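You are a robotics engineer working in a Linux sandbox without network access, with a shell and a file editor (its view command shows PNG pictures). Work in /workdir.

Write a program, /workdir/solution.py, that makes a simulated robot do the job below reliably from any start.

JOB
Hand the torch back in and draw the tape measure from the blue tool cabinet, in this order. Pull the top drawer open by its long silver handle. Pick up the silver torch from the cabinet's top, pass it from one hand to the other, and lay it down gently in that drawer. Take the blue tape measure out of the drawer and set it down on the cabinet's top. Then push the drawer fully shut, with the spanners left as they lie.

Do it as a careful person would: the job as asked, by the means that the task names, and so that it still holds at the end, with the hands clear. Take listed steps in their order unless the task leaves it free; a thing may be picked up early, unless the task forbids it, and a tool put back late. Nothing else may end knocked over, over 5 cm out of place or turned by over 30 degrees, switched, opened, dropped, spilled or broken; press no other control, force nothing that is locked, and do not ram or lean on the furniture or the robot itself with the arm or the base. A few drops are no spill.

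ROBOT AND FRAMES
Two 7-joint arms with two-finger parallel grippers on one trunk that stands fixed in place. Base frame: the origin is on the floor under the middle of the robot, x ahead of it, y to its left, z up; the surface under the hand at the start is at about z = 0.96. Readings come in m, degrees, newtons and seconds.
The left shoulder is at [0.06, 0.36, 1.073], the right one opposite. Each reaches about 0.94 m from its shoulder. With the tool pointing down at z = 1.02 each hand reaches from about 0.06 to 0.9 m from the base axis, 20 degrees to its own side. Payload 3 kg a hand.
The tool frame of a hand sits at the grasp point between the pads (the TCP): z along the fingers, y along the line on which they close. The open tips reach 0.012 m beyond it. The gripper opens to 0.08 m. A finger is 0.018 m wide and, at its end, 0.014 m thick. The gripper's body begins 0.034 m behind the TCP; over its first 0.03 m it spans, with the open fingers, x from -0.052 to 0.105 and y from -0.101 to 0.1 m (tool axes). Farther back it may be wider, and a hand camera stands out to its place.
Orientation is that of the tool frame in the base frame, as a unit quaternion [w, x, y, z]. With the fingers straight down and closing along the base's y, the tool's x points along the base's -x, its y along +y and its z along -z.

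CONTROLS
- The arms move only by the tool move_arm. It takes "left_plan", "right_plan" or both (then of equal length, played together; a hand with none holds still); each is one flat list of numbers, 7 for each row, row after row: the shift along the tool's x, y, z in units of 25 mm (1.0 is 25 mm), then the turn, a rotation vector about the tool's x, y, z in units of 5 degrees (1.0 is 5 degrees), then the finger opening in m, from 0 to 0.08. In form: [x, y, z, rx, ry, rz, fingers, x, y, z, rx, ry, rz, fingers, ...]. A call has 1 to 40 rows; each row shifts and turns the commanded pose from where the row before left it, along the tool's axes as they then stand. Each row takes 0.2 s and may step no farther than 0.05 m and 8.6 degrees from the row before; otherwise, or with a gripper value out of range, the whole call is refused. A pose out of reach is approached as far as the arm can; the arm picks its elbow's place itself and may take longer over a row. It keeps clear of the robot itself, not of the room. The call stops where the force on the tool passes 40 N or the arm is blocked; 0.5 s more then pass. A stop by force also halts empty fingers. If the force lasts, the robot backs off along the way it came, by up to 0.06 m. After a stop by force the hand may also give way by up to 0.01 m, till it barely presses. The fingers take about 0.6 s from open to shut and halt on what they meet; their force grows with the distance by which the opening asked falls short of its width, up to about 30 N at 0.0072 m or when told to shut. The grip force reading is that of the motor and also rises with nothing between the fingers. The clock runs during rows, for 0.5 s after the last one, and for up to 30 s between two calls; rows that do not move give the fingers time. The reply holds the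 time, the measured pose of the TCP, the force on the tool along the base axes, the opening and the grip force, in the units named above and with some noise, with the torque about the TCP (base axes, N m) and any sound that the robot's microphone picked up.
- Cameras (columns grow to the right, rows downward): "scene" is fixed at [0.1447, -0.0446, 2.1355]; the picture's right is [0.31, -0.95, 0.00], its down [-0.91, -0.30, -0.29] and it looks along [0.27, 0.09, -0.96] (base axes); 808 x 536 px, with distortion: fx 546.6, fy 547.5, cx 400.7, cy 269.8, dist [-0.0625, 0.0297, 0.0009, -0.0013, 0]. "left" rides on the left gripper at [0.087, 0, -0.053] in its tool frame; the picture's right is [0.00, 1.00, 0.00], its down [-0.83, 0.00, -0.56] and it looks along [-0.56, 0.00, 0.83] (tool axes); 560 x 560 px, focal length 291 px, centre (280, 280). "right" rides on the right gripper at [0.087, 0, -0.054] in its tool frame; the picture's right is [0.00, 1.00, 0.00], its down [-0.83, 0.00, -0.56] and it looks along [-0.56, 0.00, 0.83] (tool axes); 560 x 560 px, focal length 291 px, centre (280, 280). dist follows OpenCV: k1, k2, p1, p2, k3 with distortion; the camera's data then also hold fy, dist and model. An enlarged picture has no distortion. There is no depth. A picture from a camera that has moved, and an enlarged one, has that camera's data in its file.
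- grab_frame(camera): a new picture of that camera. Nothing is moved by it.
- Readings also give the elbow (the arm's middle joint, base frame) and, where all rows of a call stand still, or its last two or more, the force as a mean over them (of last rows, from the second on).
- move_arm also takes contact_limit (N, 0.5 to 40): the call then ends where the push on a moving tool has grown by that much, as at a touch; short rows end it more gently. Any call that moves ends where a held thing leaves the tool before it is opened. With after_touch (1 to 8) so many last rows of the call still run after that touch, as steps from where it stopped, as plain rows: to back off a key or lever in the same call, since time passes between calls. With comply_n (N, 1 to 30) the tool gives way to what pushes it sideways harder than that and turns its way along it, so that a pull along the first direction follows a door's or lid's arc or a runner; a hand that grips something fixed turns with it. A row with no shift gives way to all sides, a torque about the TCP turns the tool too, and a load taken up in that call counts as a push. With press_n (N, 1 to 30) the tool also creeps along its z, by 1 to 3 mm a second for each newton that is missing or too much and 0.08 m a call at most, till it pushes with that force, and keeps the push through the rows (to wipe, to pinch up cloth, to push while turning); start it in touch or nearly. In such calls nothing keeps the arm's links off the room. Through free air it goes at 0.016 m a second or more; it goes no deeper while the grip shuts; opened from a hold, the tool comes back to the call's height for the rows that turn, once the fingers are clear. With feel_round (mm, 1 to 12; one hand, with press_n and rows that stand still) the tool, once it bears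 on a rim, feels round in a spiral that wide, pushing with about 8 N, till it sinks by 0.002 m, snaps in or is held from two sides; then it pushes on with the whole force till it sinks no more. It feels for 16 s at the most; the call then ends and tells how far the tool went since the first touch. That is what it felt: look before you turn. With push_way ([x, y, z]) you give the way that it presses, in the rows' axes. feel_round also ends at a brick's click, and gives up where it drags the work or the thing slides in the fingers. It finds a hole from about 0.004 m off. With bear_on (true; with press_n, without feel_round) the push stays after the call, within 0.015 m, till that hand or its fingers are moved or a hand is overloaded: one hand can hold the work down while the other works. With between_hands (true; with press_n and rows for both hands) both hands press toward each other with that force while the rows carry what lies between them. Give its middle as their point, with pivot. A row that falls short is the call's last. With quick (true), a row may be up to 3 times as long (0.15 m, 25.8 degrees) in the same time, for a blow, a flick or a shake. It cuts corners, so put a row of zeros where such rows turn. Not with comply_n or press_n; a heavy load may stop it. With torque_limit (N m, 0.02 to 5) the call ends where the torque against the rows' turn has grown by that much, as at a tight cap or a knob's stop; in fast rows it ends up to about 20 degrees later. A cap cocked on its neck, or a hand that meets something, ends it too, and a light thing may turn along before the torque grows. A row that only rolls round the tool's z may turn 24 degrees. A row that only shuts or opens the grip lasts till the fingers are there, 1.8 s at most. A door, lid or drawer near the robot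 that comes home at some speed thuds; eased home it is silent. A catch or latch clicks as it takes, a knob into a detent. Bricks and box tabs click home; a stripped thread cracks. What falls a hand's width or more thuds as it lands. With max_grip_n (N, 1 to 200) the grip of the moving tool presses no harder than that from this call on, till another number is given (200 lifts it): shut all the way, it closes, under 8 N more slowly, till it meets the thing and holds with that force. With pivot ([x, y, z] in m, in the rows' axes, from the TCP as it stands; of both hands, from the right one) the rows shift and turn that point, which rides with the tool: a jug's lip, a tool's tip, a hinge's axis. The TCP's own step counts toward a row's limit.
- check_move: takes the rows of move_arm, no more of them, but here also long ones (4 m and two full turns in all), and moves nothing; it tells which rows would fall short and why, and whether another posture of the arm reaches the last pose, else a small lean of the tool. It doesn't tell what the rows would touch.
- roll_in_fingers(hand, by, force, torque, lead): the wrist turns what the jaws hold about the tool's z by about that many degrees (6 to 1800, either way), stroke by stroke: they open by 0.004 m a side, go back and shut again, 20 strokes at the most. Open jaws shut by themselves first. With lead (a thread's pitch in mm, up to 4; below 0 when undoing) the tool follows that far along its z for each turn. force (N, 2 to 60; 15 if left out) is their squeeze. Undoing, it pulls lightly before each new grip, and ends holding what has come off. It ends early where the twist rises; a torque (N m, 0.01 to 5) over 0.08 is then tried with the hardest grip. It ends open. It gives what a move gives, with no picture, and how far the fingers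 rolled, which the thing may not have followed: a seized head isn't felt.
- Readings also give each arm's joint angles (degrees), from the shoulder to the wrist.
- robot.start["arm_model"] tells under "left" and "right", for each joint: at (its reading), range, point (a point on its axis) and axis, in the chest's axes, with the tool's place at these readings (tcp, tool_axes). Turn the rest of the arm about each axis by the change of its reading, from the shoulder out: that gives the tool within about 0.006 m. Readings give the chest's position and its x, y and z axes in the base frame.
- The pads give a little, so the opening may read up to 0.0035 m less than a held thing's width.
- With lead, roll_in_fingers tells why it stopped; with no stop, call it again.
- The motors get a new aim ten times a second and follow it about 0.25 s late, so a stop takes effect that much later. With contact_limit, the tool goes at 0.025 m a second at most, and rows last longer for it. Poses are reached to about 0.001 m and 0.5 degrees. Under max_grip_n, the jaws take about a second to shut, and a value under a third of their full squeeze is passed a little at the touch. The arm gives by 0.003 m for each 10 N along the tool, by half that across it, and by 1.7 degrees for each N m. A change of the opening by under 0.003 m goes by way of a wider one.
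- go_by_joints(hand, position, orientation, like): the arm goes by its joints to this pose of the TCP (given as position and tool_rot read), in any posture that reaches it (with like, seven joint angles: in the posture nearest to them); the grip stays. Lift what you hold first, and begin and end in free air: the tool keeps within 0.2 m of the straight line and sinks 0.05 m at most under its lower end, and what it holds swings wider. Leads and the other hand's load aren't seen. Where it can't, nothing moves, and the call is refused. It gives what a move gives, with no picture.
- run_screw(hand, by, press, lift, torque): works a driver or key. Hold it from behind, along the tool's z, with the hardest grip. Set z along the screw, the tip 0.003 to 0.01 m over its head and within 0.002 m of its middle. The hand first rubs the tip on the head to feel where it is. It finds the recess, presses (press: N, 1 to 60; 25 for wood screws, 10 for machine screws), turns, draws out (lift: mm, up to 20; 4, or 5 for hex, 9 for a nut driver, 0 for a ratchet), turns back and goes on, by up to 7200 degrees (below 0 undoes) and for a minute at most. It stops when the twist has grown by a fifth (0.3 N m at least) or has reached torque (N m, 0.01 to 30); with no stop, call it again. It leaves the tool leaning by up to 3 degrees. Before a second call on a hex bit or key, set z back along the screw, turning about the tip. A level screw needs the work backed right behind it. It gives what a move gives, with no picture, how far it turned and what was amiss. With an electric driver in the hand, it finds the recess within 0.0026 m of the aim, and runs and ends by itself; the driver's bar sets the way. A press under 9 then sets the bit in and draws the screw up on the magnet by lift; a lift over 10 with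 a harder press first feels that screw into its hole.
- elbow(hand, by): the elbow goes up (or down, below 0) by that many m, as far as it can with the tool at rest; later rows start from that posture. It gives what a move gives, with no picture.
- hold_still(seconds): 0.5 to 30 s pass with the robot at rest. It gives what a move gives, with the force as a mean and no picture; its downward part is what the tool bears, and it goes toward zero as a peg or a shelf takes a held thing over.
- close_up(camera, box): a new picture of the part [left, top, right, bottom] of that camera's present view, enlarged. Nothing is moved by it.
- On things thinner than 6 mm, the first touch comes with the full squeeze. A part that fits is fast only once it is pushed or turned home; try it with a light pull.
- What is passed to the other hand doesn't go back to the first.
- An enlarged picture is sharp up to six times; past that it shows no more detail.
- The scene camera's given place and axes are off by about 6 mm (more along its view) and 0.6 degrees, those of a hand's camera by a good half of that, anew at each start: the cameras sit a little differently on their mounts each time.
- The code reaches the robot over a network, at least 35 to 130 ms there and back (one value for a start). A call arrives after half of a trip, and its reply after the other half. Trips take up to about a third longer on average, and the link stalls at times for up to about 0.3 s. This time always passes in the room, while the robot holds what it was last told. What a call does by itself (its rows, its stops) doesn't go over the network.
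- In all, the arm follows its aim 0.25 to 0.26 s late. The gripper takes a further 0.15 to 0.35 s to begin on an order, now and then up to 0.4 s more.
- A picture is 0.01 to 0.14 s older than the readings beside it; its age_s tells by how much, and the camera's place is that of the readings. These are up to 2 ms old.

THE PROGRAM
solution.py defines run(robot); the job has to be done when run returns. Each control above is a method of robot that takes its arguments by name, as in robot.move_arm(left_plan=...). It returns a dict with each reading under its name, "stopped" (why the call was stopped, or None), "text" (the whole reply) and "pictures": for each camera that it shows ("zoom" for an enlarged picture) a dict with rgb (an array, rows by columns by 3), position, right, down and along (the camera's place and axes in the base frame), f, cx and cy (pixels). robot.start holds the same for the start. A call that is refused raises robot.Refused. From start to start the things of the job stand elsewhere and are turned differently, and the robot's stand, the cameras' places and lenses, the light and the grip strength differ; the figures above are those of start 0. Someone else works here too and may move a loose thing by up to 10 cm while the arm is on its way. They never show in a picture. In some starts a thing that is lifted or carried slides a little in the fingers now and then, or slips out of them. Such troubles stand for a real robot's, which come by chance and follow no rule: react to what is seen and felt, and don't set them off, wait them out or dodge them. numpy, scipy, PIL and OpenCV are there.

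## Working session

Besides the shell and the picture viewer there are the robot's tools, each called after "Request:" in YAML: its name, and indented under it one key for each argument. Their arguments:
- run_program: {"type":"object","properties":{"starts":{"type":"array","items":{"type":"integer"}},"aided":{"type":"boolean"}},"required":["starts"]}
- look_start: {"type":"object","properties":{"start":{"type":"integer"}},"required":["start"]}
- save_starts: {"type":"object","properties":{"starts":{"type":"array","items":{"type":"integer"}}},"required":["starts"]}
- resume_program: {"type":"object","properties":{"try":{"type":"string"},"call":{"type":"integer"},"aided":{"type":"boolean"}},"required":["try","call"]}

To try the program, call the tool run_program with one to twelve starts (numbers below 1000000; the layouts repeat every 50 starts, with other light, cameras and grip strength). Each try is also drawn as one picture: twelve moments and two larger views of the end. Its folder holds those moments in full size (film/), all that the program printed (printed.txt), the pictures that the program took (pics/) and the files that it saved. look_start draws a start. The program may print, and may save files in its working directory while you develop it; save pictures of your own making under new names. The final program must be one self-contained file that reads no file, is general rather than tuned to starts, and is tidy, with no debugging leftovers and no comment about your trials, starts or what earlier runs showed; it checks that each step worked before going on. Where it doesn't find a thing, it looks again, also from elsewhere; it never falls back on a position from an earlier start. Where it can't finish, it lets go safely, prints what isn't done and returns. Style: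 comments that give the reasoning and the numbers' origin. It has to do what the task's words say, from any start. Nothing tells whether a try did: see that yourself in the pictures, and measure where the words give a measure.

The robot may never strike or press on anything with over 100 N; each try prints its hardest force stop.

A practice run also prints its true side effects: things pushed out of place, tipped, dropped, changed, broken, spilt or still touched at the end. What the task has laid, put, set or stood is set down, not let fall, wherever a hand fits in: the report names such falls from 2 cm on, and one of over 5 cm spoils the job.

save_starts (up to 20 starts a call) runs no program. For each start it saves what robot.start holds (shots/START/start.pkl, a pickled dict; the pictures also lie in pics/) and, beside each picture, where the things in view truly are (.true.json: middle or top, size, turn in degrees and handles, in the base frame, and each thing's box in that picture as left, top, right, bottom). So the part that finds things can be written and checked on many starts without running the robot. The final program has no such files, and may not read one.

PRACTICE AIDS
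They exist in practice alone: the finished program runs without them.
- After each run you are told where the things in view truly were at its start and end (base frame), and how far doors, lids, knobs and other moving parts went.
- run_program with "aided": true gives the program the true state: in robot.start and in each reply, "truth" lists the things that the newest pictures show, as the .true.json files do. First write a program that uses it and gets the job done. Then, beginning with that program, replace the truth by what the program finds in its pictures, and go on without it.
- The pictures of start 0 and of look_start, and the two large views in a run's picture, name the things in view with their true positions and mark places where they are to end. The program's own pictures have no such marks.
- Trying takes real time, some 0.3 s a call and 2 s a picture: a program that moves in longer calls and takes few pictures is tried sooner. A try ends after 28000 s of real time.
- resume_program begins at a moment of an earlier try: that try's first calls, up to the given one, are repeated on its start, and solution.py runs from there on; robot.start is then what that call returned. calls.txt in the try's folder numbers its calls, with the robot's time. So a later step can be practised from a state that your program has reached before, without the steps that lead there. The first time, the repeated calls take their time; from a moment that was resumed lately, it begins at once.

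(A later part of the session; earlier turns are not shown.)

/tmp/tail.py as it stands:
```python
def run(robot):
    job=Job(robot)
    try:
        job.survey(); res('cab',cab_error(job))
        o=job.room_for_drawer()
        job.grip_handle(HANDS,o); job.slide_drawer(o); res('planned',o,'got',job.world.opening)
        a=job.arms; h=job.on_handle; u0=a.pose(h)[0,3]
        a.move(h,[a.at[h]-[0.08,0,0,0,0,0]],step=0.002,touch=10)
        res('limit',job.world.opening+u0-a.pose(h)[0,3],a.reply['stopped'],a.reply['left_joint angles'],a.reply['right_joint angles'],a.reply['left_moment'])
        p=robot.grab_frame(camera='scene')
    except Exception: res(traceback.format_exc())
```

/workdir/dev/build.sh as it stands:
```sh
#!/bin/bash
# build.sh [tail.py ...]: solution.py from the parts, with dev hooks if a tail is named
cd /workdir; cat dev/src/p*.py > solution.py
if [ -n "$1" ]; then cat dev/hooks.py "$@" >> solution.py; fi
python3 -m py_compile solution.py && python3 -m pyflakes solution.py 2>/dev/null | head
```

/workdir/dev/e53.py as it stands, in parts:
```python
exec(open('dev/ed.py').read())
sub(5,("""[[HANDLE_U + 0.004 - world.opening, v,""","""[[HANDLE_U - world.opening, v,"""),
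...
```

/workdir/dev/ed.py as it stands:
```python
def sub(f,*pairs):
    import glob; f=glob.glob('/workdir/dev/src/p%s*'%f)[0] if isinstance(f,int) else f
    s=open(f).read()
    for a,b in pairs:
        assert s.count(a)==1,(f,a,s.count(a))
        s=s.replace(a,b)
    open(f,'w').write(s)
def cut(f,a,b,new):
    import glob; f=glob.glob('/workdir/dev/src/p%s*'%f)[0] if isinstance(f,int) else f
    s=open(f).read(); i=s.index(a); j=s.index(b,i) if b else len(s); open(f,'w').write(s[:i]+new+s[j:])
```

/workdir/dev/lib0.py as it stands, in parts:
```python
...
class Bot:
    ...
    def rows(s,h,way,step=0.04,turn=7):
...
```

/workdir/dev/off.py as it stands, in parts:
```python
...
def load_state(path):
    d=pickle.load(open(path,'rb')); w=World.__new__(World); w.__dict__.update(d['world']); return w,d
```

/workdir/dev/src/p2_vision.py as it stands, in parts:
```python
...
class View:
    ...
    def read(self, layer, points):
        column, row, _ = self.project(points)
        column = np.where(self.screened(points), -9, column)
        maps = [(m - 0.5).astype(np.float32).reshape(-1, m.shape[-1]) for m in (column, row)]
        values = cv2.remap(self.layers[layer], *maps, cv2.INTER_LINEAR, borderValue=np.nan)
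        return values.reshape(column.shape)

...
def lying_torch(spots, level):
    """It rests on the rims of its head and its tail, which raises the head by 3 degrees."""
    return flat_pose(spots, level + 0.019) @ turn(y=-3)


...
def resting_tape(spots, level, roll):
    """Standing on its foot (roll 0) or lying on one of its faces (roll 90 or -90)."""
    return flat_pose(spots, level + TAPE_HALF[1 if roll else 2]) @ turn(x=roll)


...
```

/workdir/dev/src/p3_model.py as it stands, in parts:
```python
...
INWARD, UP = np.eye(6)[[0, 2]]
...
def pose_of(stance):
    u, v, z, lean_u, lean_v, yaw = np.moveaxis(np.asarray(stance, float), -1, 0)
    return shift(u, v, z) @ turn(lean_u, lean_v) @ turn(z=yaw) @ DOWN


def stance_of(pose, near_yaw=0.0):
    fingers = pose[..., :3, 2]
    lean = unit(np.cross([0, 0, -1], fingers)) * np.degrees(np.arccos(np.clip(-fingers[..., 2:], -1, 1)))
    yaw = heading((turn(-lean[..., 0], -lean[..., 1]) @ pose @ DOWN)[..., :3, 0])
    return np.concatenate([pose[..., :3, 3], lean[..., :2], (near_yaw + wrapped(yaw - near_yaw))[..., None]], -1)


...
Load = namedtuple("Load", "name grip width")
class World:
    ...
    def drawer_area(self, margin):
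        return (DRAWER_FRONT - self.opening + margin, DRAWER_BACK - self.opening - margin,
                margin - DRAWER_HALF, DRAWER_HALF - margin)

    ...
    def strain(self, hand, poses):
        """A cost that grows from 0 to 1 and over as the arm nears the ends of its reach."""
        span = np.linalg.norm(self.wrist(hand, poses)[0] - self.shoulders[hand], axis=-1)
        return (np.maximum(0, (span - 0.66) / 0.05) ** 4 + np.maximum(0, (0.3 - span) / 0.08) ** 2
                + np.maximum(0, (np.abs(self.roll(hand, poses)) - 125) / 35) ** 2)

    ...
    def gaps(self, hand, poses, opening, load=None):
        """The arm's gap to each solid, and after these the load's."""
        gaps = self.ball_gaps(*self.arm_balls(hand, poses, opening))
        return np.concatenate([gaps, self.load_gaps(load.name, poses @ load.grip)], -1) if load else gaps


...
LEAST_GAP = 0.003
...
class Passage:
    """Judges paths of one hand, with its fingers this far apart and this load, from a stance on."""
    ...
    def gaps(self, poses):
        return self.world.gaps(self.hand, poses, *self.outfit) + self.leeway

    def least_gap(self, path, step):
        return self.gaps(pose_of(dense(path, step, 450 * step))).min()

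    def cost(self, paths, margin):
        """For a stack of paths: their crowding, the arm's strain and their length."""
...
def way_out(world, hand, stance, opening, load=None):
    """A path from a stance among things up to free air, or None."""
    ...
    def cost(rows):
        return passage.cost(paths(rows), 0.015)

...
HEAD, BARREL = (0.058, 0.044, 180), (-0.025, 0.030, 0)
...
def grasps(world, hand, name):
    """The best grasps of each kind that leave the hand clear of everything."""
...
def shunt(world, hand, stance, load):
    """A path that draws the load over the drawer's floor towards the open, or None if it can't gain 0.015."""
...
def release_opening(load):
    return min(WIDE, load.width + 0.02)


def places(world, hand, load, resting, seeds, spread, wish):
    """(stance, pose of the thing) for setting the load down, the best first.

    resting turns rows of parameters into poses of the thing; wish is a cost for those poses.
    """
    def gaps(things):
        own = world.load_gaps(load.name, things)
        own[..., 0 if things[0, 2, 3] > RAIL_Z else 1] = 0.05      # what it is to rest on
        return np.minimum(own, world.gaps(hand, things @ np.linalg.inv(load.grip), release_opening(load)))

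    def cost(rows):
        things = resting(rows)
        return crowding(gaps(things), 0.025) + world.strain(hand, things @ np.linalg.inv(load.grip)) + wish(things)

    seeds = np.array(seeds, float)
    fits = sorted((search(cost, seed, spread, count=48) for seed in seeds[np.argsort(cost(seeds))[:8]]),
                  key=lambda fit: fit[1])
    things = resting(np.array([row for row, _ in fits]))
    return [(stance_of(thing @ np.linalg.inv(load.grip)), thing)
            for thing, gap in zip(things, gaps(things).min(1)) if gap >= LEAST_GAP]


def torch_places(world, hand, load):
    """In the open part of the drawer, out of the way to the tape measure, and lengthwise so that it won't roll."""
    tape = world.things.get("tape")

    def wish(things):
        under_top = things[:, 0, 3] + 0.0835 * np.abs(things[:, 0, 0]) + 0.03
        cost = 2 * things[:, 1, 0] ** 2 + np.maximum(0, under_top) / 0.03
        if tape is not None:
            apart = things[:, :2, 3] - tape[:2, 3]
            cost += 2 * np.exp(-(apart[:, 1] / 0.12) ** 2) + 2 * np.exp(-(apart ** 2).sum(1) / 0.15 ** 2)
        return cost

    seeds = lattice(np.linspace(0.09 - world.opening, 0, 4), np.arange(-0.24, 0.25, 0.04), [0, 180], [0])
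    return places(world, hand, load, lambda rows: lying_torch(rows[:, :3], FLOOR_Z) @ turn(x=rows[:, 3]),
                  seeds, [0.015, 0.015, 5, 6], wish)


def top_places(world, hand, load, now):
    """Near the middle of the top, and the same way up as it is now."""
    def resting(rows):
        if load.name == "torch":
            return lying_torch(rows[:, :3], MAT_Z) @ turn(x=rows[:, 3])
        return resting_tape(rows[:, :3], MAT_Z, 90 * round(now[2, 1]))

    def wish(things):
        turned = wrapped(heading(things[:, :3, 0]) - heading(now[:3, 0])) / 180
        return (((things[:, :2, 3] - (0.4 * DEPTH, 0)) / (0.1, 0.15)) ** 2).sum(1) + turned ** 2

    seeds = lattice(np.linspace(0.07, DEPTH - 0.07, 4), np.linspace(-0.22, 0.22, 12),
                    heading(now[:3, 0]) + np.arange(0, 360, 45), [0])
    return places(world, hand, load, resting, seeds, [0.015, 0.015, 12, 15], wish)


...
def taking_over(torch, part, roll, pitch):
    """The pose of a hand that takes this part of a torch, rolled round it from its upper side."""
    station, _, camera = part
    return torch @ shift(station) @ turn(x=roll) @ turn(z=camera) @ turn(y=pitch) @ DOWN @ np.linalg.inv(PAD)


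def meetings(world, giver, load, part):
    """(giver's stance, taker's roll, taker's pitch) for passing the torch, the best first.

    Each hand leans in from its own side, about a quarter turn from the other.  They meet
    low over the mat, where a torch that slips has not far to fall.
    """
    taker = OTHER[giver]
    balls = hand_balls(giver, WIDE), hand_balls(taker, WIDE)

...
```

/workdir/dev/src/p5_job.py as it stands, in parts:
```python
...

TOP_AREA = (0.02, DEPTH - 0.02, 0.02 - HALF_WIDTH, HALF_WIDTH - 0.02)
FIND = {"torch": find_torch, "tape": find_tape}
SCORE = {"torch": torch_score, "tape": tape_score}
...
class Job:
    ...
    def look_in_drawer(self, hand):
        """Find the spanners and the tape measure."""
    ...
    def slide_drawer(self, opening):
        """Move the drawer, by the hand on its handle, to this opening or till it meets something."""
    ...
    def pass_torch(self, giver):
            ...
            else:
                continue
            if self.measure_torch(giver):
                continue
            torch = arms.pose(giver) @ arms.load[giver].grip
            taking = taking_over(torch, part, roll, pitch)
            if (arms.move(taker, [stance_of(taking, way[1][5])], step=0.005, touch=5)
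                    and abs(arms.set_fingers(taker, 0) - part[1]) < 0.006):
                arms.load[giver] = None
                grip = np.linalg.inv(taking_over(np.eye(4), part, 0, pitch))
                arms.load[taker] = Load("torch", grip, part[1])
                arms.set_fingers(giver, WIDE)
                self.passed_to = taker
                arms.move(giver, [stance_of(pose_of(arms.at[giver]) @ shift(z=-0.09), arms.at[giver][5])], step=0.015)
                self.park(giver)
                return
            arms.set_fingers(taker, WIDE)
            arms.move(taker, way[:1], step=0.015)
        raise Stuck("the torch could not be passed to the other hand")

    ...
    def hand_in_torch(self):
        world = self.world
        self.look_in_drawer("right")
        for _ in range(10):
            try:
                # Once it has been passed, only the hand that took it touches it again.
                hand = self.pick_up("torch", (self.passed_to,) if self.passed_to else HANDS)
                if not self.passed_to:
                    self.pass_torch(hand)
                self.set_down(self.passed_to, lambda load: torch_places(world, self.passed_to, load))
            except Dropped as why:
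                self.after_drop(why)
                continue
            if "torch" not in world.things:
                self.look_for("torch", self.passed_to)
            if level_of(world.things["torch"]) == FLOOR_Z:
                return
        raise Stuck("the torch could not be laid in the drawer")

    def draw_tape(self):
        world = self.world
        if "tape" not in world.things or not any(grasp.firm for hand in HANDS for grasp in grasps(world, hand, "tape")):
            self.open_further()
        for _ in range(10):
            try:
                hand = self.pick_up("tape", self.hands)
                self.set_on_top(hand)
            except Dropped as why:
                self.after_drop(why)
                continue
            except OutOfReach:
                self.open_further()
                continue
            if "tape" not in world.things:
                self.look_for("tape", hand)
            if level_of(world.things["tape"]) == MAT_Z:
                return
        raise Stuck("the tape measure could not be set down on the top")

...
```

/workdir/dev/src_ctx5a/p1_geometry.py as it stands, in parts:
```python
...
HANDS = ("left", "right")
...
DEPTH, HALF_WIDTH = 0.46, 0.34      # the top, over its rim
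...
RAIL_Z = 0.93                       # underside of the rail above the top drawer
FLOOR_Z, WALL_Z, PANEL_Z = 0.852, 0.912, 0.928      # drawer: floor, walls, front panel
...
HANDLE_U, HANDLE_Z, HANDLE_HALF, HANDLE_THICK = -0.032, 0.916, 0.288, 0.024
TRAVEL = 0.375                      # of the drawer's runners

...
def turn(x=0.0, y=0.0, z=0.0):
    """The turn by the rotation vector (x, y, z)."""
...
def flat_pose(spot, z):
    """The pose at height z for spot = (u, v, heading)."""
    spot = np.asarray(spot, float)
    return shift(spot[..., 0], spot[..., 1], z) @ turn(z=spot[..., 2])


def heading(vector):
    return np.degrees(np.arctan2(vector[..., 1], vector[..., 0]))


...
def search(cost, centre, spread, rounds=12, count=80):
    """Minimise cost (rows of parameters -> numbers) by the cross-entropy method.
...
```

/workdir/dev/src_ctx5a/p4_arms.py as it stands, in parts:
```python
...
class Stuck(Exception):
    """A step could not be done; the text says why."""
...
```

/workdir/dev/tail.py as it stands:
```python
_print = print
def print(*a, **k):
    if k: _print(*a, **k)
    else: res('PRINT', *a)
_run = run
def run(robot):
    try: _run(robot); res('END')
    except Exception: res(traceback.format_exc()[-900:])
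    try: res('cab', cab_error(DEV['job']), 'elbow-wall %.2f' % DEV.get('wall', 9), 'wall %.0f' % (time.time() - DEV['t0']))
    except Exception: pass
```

```bash
cd /workdir && cat > dev/e60.py <<'EOF'
exec(open('/workdir/dev/off.py').read())
w,d=load_state('/workdir/runs/029_start48/state_hand_in_torch.pkl')
print(w.shoulders,w.opening,{k:np.r_[p[:3,3],heading(p[:3,0])] for k,p in w.things.items()},w.spanners)
w0,_=load_state('/workdir/runs/029_start48/state_hand_in_torch.pkl')
w.things.pop('torch',None)
o0=w.opening
w.things['tape']=resting_tape([.221-o0-.12,.082,-42],FLOOR_Z,0)
w.spanners=[flat_pose([.221-o0,v,0],FLOOR_Z+.0045) for v in (-.167,0,.167)]
for o in (.113,.13,.147):
    w.slide_drawer(o)
    for hand in HANDS:
        for part in (HEAD,(0.072,.044,180),(0.072,.044,0),BARREL,(-.068,.03,0),(-.068,.03,180)):
            for pitch in (-45,-30,-15,0,15,30,45):
                load=Load('torch',np.linalg.inv(taking_over(np.eye(4),part,0,pitch)),part[1])
                pl=torch_places(w,hand,load)
                pl=[(s,p) for s,p in pl if w.strain(hand,pose_of(s))<1]
                if pl:
                    s,p=pl[0]; way=way_out(w,hand,s+.006*UP,load.width,load)
                    print(o,hand,part,pitch,len(pl),s,np.r_[p[:2,3],heading(p[:3,0])],'gap %.4f'%w.gaps(hand,pose_of(s),release_opening(load)).min(),'way',way is not None,flush=True)
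EOF
time python3 dev/e60.py; ls runs/ | grep -E 'start(48|14)$'
```

```text
{'left': array([-0.242,  0.254,  1.073]), 'right': array([-0.752, -0.255,  1.073])} 0.11327846094964217 {'oil can': array([   0.12 ,   -0.178,    0.96 , -179.835]), 'jug': array([ 0.104, -0.279,  0.96 ,  0.   ]), 'torch': array([   0.345,    0.185,    0.979, -147.502])} []
0.113 left (0.058, 0.044, 180) 30 1 [-0.322 -0.092  0.877  5.53  33.182  2.91 ] [  -0.266   -0.091 -178.753] gap 0.0500 way True
0.113 left (0.072, 0.044, 180) 0 8 [-0.069 -0.116  0.878 -0.017  3.     0.408] [   0.003   -0.116 -179.592] gap 0.0047 way False
0.113 right (0.072, 0.044, 180) -45 1 [ -0.335  -0.129   0.877   4.336 -41.898   0.488] [  -0.261   -0.126 -177.927] gap 0.0500 way True
0.113 right (0.072, 0.044, 180) 0 8 [-0.069 -0.116  0.878 -0.024  3.     0.47 ] [   0.003   -0.116 -179.53 ] gap 0.0047 way False
0.13 left (0.072, 0.044, 180) 0 8 [-0.085 -0.119  0.878 -0.086  2.999  1.648] [  -0.013   -0.117 -178.352] gap 0.0043 way False
0.13 left (0.072, 0.044, 180) 15 1 [-0.085 -0.086  0.878  4.797 19.917 15.766] [  -0.016   -0.067 -165.282] gap 0.0032 way False
0.13 left (-0.068, 0.03, 0) 15 8 [-0.085 -0.105  0.871 -0.299 12.048  6.819] [-0.019 -0.098  6.642] gap 0.0041 way False
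0.13 right (0.072, 0.044, 180) 0 8 [-0.085 -0.119  0.878 -0.087  2.999  1.657] [  -0.014   -0.117 -178.343] gap 0.0044 way False
0.13 right (0.072, 0.044, 180) 15 1 [ -0.085  -0.08    0.878  -7.161  20.587 -16.137] [ -0.016  -0.099 165.182] gap 0.0037 way False
0.13 right (-0.068, 0.03, 0) 15 8 [-0.085 -0.095  0.871 -1.512 12.269 -7.163] [-0.019 -0.103 -6.689] gap 0.0040 way False
0.13 right (-0.068, 0.03, 180) 30 1 [ -0.357  -0.127   0.87    4.187 -33.006 179.156] [-0.288 -0.127  0.234] gap 0.0500 way True
0.147 left (0.058, 0.044, 180) 15 8 [-0.088 -0.123  0.877 -5.727 17.065 18.622] [  -0.035   -0.104 -161.38 ] gap 0.0041 way True
0.147 left (0.072, 0.044, 180) 0 8 [-0.102 -0.119  0.878 -0.088  2.999  1.653] [  -0.031   -0.117 -178.347] gap 0.0044 way False
0.147 left (0.072, 0.044, 180) 15 7 [-0.102 -0.115  0.878 -3.177 17.717  9.969] [  -0.032   -0.103 -170.025] gap 0.0040 way False
0.147 left (-0.068, 0.03, 0) 15 7 [-0.102 -0.12   0.871 -1.404 11.918  6.638] [-0.036 -0.113  6.64 ] gap 0.0041 way False
0.147 right (0.058, 0.044, 180) 15 6 [ -0.088  -0.074   0.877   2.77   18.114 -19.769] [ -0.035  -0.093 160.598] gap 0.0045 way False
0.147 right (0.072, 0.044, 180) 0 8 [-0.102 -0.119  0.878 -0.089  2.999  1.659] [  -0.031   -0.117 -178.341] gap 0.0044 way False
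0.147 right (0.072, 0.044, 180) 15 7 [ -0.102  -0.09    0.878   1.483  18.025 -10.447] [ -0.032  -0.103 169.742] gap 0.0040 way False
0.147 right (-0.068, 0.03, 0) 15 7 [-0.102 -0.095  0.871  1.385 11.92  -6.635] [-0.035 -0.103 -6.635] gap 0.0045 way False
007_start14
010_start48
011_start14
011_start48
029_start14
029_start48
real	2m30.749s
user	3m4.762s
sys	0m0.136s
```

```bash
cd /workdir && cat > dev/e61.py <<'EOF'
exec(open('/workdir/dev/off.py').read())
w,d=load_state('/workdir/runs/029_start48/state_hand_in_torch.pkl')
w.things.pop('torch',None)
o0=w.opening
w.things['tape']=resting_tape([.221-o0-.12,.082,-42],FLOOR_Z,0)
w.spanners=[flat_pose([.221-o0,v,0],FLOOR_Z+.0045) for v in (-.167,0,.167)]
for o in (.113,.147):
    w.slide_drawer(o)
    tape=w.things['tape']
    for hand in HANDS:
        w.things['tape']=tape
        for g in sorted(grasps(w,hand,'tape'),key=lambda g:g.cost)[:4]:
            way=way_out(w,hand,g.stance,g.opening)
            w.things.pop('tape')
            out=way_out(w,hand,g.stance+.005*UP,g.load.width,g.load)
            sh=shunt(w,hand,g.stance,g.load)
            w.things['tape']=tape
            print(o,hand,'cost %.2f'%g.cost,g.stance,g.opening,g.firm,'gap %.4f'%w.gaps(hand,pose_of(g.stance),g.opening).min(),'in',way is not None,'out',out is not None,'shunt',None if sh is None else sh[-1]-sh[0],flush=True)
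w.slide_drawer(.113)
def plan(hand,stance,load,guess):
    passage=Passage(w,hand,stance,load.width,load)
    def paths(rows):
        steps=rows.reshape(len(rows),-1,6)
        p=stance+np.cumsum(np.pad(steps,((0,0),(1,0),(0,0))),1)
        return np.concatenate([p,p[:,-1:]+np.maximum(0,1.1-p[:,-1:,2:3])*UP],1)
    row,c=search(lambda r:passage.cost(paths(r),.01),np.ravel(guess),[.008,.002,.008,1,4,1]*len(guess),rounds=25,count=96)
    P=paths(row[None])[0]
    return P,passage.least_gap(P,.003),c
for hand in ('right',):
  for st,pitch in ((.072,0),(.072,6),(.066,6),(.058,10),(.072,12)):
    load=Load('torch',np.linalg.inv(taking_over(np.eye(4),(st,.044,180),0,pitch)),.044)
    pl=[(s,p) for s,p in torch_places(w,hand,load) if p[0,3]>-.1]
    print(st,pitch,len(pl))
    if pl:
        s,p=pl[0]; print(s,'gap %.4f'%w.gaps(hand,pose_of(s),release_opening(load)).min(),'empty out',way_out(w,hand,s,release_opening(load)) is not None)
        P,g,c=plan(hand,s+.006*UP,load,[[0,0,.04,0,10,0],[-.01,0,.04,0,10,0],[-.03,0,.03,0,5,0]])
        print(P,'gap %.4f cost %.2f'%(g,c),'strain',w.strain(hand,pose_of(P)),flush=True)
EOF
time python3 dev/e61.py
```

```text
0.113 left cost 13.29 [ -0.019   0.088   0.902 -24.429 -26.252 168.79 ] 0.072 False gap 0.0017 in True out False shunt [ 0.002 -0.04   0.     1.451 -1.279  3.091]
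0.113 right cost 6.94 [ -0.02    0.089   0.896  -4.186 -18.681 173.988] 0.072 False gap 0.0049 in True out True shunt None
0.147 left cost 3.65 [ -0.046   0.081   0.9   -12.416 -26.212 156.672] 0.072 True gap 0.0069 in True out True shunt [-0.001 -0.037 -0.    -1.442  0.733 -3.196]
0.147 left cost 4.11 [ -0.045   0.08    0.897 -12.791 -24.81  156.272] 0.052 True gap 0.0040 in True out True shunt [-0.002 -0.039  0.    -0.888  0.478 -2.07 ]
0.147 left cost 4.65 [ -0.054   0.089   0.899 -19.314 -22.425 151.241] 0.052 True gap 0.0050 in True out True shunt [ 0.005 -0.041 -0.     4.364 -3.118 10.398]
0.147 left cost 5.79 [ -0.055   0.09    0.896 -26.011 -16.277 148.911] 0.072 True gap 0.0040 in True out True shunt [-0.006 -0.016 -0.    -0.469  0.774 -1.689]
0.147 right cost 1.91 [ -0.049   0.084   0.898 -12.509 -21.974 156.176] 0.072 True gap 0.0071 in True out True shunt None
0.147 right cost 2.14 [ -0.054   0.089   0.899 -18.29  -20.984 151.125] 0.072 True gap 0.0060 in True out True shunt None
0.147 right cost 2.42 [ -0.05    0.085   0.901 -11.87  -20.669 155.272] 0.052 True gap 0.0048 in True out True shunt None
0.147 right cost 2.70 [ -0.051   0.087   0.898 -19.251 -21.952 153.327] 0.052 True gap 0.0056 in True out True shunt None
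0.072 0 8
[-0.069 -0.116  0.878 -0.025  3.     0.514] gap 0.0047 empty out True
[[-0.069 -0.116  0.884 -0.025  3.     0.514]
 [-0.067 -0.112  0.931 -2.722 15.542  2.192]
 [-0.084 -0.105  0.962 -4.893 31.685  2.782]
 [-0.142 -0.103  0.99  -5.856 31.744  3.674]
 [-0.142 -0.103  1.1   -5.856 31.744  3.674]] gap 0.0011 cost 5.77 strain [0.    0.012 3.428 0.018 0.926]
0.072 6 8
[-0.068 -0.113  0.878 -2.687  9.006 -0.198] gap 0.0045 empty out True
[[-0.068 -0.113  0.884 -2.687  9.006 -0.198]
 [-0.072 -0.11   0.935 -3.949 21.334  2.642]
 [-0.085 -0.107  0.959 -5.6   34.501  3.136]
 [-0.152 -0.106  0.994 -5.606 39.164  3.547]
 [-0.152 -0.106  1.1   -5.606 39.164  3.547]] gap -0.0014 cost 13.60 strain [0.    0.259 5.527 0.238 2.536]
0.066 6 0
0.058 10 0
0.072 12 0
real	0m19.715s
user	0m33.267s
sys	0m0.384s
```

```bash
cd /workdir && python3 - <<'EOF'
exec(open('dev/ed.py').read())
sub(3,('''    things = resting(np.array([row for row, _ in fits]))
    return [(stance_of(thing @ np.linalg.inv(load.grip)), thing)
            for thing, gap in zip(things, gaps(things).min(1)) if gap >= LEAST_GAP]
''','''    things = resting(np.array([row for row, _ in fits]))
    return [(stance_of(thing @ np.linalg.inv(load.grip)), thing)
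            for thing, gap in zip(things, gaps(things).min(1)) if gap >= LEAST_GAP]
'''),
('''def places(world, hand, load, resting, seeds, spread, wish):
    """(stance, pose of the thing) for setting the load down, the best first.
''','''def places(world, hand, load, area, resting, seeds, spread, wish):
    """(stance, pose of the thing) for setting the load down within the area, the best first.
'''),
('''        own[..., 0 if things[0, 2, 3] > RAIL_Z else 1] = 0.05      # what it is to rest on
''','''        # What it is to rest on has to be under it.
        spots = things[:, :2, 3]
        own[..., 0 if things[0, 2, 3] > RAIL_Z else 1] = np.minimum(spots - area[::2], area[1::2] - spots).min(1)
'''),
('''    return places(world, hand, load, lambda rows: lying_torch(rows[:, :3], FLOOR_Z) @ turn(x=rows[:, 3]),
                  seeds, [0.015, 0.015, 5, 6], wish)''','''    return places(world, hand, load, world.drawer_area(0), lambda rows: lying_torch(rows[:, :3], FLOOR_Z) @ turn(x=rows[:, 3]),
                  seeds, [0.015, 0.015, 5, 6], wish)'''),
('''    return places(world, hand, load, resting, seeds, [0.015, 0.015, 12, 15], wish)''','''    return places(world, hand, load, TOP_AREA, resting, seeds, [0.015, 0.015, 12, 15], wish)'''))
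sub(5,('''TOP_AREA = (0.02, DEPTH - 0.02, 0.02 - HALF_WIDTH, HALF_WIDTH - 0.02)
''',''))
sub(1,('''TRAVEL = 0.375 ''','''TOP_AREA = (0.02, DEPTH - 0.02, 0.02 - HALF_WIDTH, HALF_WIDTH - 0.02)      # where a thing's middle can lie
TRAVEL = 0.375 '''))
EOF
cat > dev/e62.py <<'EOF'
exec(open('/workdir/dev/off.py').read())
w,d=load_state('/workdir/runs/029_start48/state_hand_in_torch.pkl')
w.things.pop('torch',None)
w.shoulders={'left':np.array([-.33,.36,1.073]),'right':np.array([-.33,-.36,1.073])}
o0=w.opening
w.things['tape']=resting_tape([.221-o0-.05,.082,-42],FLOOR_Z,0)
w.spanners=[flat_pose([.221-o0,v,0],FLOOR_Z+.0045) for v in (-.167,0,.167)]
for o in (.147,.16,.175,.19,.205,.22,.235):
    w.slide_drawer(o)
    for part in (HEAD,BARREL):
        load=Load('torch',np.linalg.inv(taking_over(np.eye(4),part,0,0)),part[1])
        t=time.time(); pl=torch_places(w,'right',load); t=time.time()-t
        ok=[way_out(w,'right',s+.006*UP,load.width,load) is not None for s,p in pl[:3]]
        print(o,part,len(pl),ok,'%.1fs'%t,pl and np.r_[pl[0][1][:2,3],heading(pl[0][1][:3,0])],flush=True)
EOF
time python3 dev/e62.py
```

```text
0.147 (0.058, 0.044, 180) 0 [] 0.5s []
0.147 (-0.025, 0.03, 0) 0 [] 0.5s []
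0.16 (0.058, 0.044, 180) 0 [] 0.5s []
0.16 (-0.025, 0.03, 0) 0 [] 0.5s []
0.175 (0.058, 0.044, 180) 0 [] 0.5s []
0.175 (-0.025, 0.03, 0) 0 [] 0.5s []
0.19 (0.058, 0.044, 180) 3 [True, True, True] 0.5s [ -0.013  -0.1   166.673]
0.19 (-0.025, 0.03, 0) 7 [True, True, True] 0.5s [-0.034 -0.085 22.453]
0.205 (0.058, 0.044, 180) 3 [True, True, True] 0.4s [ -0.025  -0.097 163.054]
0.205 (-0.025, 0.03, 0) 8 [True, True, True] 0.4s [ -0.043  -0.094 -16.446]
0.22 (0.058, 0.044, 180) 4 [True, True, True] 0.4s [ -0.029  -0.099 167.114]
0.22 (-0.025, 0.03, 0) 7 [True, True, True] 0.5s [ -0.05   -0.09  -17.779]
0.235 (0.058, 0.044, 180) 6 [True, True, True] 0.4s [ -0.047  -0.098 164.826]
0.235 (-0.025, 0.03, 0) 8 [True, True, True] 0.5s [ -0.063  -0.087 -20.614]
real	0m24.785s
user	0m42.927s
sys	0m0.064s
```

```bash
cd /workdir && python3 - <<'EOF'
exec(open('dev/ed.py').read())
sub(3,('''def meetings(world''','''def torch_held_by(part, pitch=0):
    return Load("torch", np.linalg.inv(taking_over(np.eye(4), part, 0, pitch)), part[1])


def meetings(world'''))
sub(5,('''                arms.load[giver] = None
                grip = np.linalg.inv(taking_over(np.eye(4), part, 0, pitch))
                arms.load[taker] = Load("torch", grip, part[1])
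''','''                arms.load[giver], arms.load[taker] = None, torch_held_by(part, pitch)
'''),
('''        self.look_in_drawer("right")
''','''        self.look_in_drawer("right")
        # What has been passed can't be passed back, so it is only picked up if it can be got in.
        if not any(torch_places(world, hand, torch_held_by(part)) for hand in HANDS for part in (HEAD, BARREL)):
            raise Stuck(f"the drawer has room to come out only {world.opening:.2f} m, too little to lay the torch in")
'''),
('''"the tape measure could not be set down on the top"''','''"the tape measure could not be got out and on to the top"'''))
EOF
dev/lg 99 open_drawer 210 | head -32; dev/lg 99 shut_drawer 210 | head -40
```

```text
>> open_drawer [] wall 14
#10 t18 L n12 [-0.097 0.435 1.312] [-2. -1. 10.] w0.0799 F [0.7, 0.1, -0.3] q [-1 -27 -9 110 -2 96 0] 
#11 t20 L n6 [-0.177 0.576 1.301] [0. 0. 16.] w0.0799 F [0.2, 0.6, -0.5] q [-8 -31 -19 113 -10 97 -10] 
#13 t23 R n12 [-0.089 -0.443 1.311] [2. -1. -8.] w0.0800 F [0.9, 0.2, -0.6] q [-2 -26 -7 110 -1 95 0] 
#14 t24 R n6 [-0.17 -0.582 1.298] [-0. -0. -14.] w0.0800 F [0.2, -0.2, 0.4] q [-9 -32 -17 114 -9 96 -11] 
#15 t28 R go_by [-0.062 -0.123 1.261] [-1. -90. 90.] w0.0800 F [0.3, -0.6, -0.4] q [33 -34 5 147 -114 42 35] 
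#17 t30 R n6 [-0.065 -0.124 1.064] [-0. -90. 90.] w0.0600 F [-1.0, -1.0, 0.4] q [34 -15 11 158 -129 63 64] 
#18 t33 R n11 [-0.062 -0.123 0.917] [-0. -90. 90.] w0.0600 F [0.4, -0.6, 0.0] q [34 14 12 154 -133 84 79] 
#19 t34 R n1 [-0.031 -0.123 0.917] [-0. -90. 90.] w0.0600 F [0.5, 0.4, -0.3] q [32 16 10 151 -137 82 78] T8 
#20 t37 R n3 [-0.032 -0.123 0.916] [-0. -90. 90.] w0.0240 F [-1.9, -0.4, -4.4] q [32 16 10 151 -137 82 78] 
#21 t39 R n6 [-0.049 -0.123 0.916] [-1. -90. 90.] w0.0240 F [3.8, -0.3, -3.8] q [34 15 12 153 -134 83 79] 
#22 t47 R n40 [-0.362 -0.124 0.916] [-0. -90. 90.] w0.0240 F [1.4, -1.9, -4.3] q [63 12 45 165 -73 100 86] 
#23 t48 R n1 [-0.369 -0.124 0.916] [-0. -90. 90.] w0.0240 F [0.0, -3.9, -0.6] q [64 12 46 164 -72 101 86] 
#24 t49 R n10 [-0.372 -0.124 0.916] [0. -90. 90.] w0.0240 F [-2.4, -0.9, -5.3] q [64 12 46 164 -72 101 86] T10 STOP2: touch
#25 t52 R n3 [-0.372 -0.124 0.915] [0. -90. 90.] w0.0601 F [0.0, -0.3, 0.2] q [64 13 46 164 -72 101 86] 
#26 t54 R n4 [-0.402 -0.123 0.916] [0. -90. 90.] w0.0601 F [-1.3, 0.4, -0.1] q [67 15 48 162 -67 104 87] 
#27 t55 R n7 [-0.402 -0.122 0.95] [0. -90. 90.] w0.0601 F [0.1, -1.1, -0.5] q [66 2 53 165 -63 98 78] STOP4: the arm was blocked (arm near the robot's body)
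#28 t56 R n17 [-0.402 -0.121 0.961] [0. -90. 90.] w0.0601 F [-0.1, 0.0, 0.8] q [66 -3 53 166 -61 96 75] T20 STOP5: the arm was blocked (arm near the robot's body)
>> leave ['right'] wall 35
#29 t61 R n19 [-0.472 -0.122 1.058] [0. -90. 90.] w0.0601 F [0.3, 0.3, 0.4] q [81 -27 53 162 -45 99 51] 
#30 t65 R go_by [-0.168 -0.582 1.301] [0. -0. -14.] w0.0601 F [-0.3, 0.9, -0.3] q [-26 -30 -6 114 -2 96 -17] 
#31 t69 R go_by [-0.402 -0.123 1.262] [0. -90. 90.] w0.0601 F [-0.3, 0.7, 0.0] q [85 -58 28 160 -64 94 14] 
#33 t71 R n6 [-0.401 -0.123 1.063] [0. -90. 90.] w0.0601 F [-0.2, 0.2, 0.1] q [91 -30 32 170 -58 96 51] 
#34 t74 R n11 [-0.404 -0.124 0.916] [0. -90. 90.] w0.0601 F [0.5, -0.5, -0.6] q [82 11 35 162 -65 99 85] 
#35 t76 R n1 [-0.373 -0.122 0.916] [0. -90. 90.] w0.0601 F [0.1, -0.1, 0.4] q [79 10 32 164 -70 97 85] T8 
#36 t77 R n3 [-0.373 -0.122 0.916] [0. -90. 90.] w0.0238 F [-0.2, 0.2, 0.6] q [79 10 32 164 -70 98 85] 
#37 t78 R n1 [-0.373 -0.122 0.916] [0. -90. 90.] w0.0238 F [0.9, 1.1, -0.1] q [79 10 32 164 -70 98 85] 
#38 t79 R n1 [-0.373 -0.122 0.916] [0. -90. 90.] w0.0238 F [-1.0, -1.6, -0.2] q [79 10 32 164 -70 98 85] 
#39 t82 R n10 [-0.401 -0.122 0.916] [0. -90. 90.] w0.0238 F [5.0, 1.1, 0.0] q [82 12 35 162 -65 100 85] T10 
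#40 t84 R n3 [-0.402 -0.123 0.917] [0. -90. 90.] w0.0598 F [0.3, -0.2, 0.9] q [82 11 35 162 -65 100 85] 
#41 t85 R n3 [-0.433 -0.123 0.916] [0. -90. 90.] w0.0598 F [-0.1, 0.4, 0.7] q [84 14 37 159 -60 102 86] 
#42 t87 R n7 [-0.432 -0.124 1.016] [0. -90. 90.] w0.0598 F [0.0, 0.7, 0.0] q [89 -16 38 166 -54 98 63] 
 state shut_drawer call 159
>> shut_drawer [] wall 177
 #160 check r row 2: the arm is stretched; short by 0.038 m and 0.0 degrees; another posture of the arm reaches the last pose)
#162 t299 R n12 [0.034 -0.177 1.313] [-7. -5. 100.] w0.0797 F [0.0, 0.5, 0.0] q [27 1 -3 82 -8 95 -77] 
#163 t302 R n12 [-0.088 -0.388 1.302] [-0. -1. 24.] w0.0797 F [-0.1, 0.1, -1.3] q [15 -28 -13 112 -6 94 -20] 
#164 t304 R n7 [-0.166 -0.581 1.302] [0. 0. -14.] w0.0797 F [0.4, 0.5, 0.1] q [-1 -32 -22 113 -12 98 -7] 
#165 t307 R go_by [-0.431 -0.104 1.261] [-0. -90. 90.] w0.0797 F [-0.3, -0.4, 0.7] q [88 -49 30 154 -63 101 18] 
#167 t309 R n6 [-0.431 -0.106 1.067] [-0. -90. 90.] w0.0599 F [-0.7, -0.6, 0.4] q [83 -27 42 164 -54 96 51] 
#168 t312 R n11 [-0.43 -0.102 0.915] [-0. -90. 90.] w0.0599 F [0.3, -0.6, -0.4] q [76 18 43 156 -64 106 86] 
#169 t314 R n1 [-0.4 -0.102 0.916] [0. -90. 90.] w0.0599 F [-1.3, -0.7, -0.3] q [72 15 42 159 -68 103 85] T8 
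#170 t316 R n3 [-0.4 -0.103 0.916] [0. -90. 90.] w0.0239 F [0.0, 0.3, 0.4] q [72 15 41 159 -68 103 85] 
#171 t325 R n40 [-0.081 -0.102 0.916] [0. -90. 90.] w0.0239 F [-3.6, 1.2, 0.3] q [42 14 10 154 -128 84 79] 
#172 t326 R n3 [-0.057 -0.102 0.916] [0. -90. 90.] w0.0239 F [-2.2, 3.8, 0.3] q [40 16 8 151 -131 83 78] 
#173 t330 R n15 [-0.032 -0.102 0.916] [0. -90. 90.] w0.0239 F [-13.0, 2.3, 1.2] q [41 17 4 148 -134 80 78] T20 ['heard: click']
#174 t332 R n3 [-0.032 -0.102 0.916] [0. -90. 90.] w0.0602 F [-0.9, 1.4, 1.0] q [41 17 5 148 -134 81 78] 
#175 t333 R n3 [-0.059 -0.103 0.916] [0. -90. 90.] w0.0602 F [0.0, -0.5, -0.3] q [42 15 6 151 -131 82 79] 
#176 t335 R n7 [-0.057 -0.104 1.016] [0. -90. 90.] w0.0602 F [0.2, 0.2, 0.8] q [41 -4 6 155 -130 70 68] 
#177 t337 R n8 [-0.056 -0.104 1.261] [0. -90. 90.] w0.0602 F [0.2, 0.1, -0.2] q [39 -31 2 144 -114 45 34] 
#178 t340 R go_by [-0.167 -0.582 1.3] [0. -0. -14.] w0.0602 F [-0.2, -0.2, -0.6] q [-26 -29 -5 114 -3 96 -17] 
RES END
RES cab [-4.25 0.72 0.13] elbow-wall 0.31 wall 204
```

```bash
cd /workdir && dev/build.sh dev/tail.py
```

```text
(no output)
```

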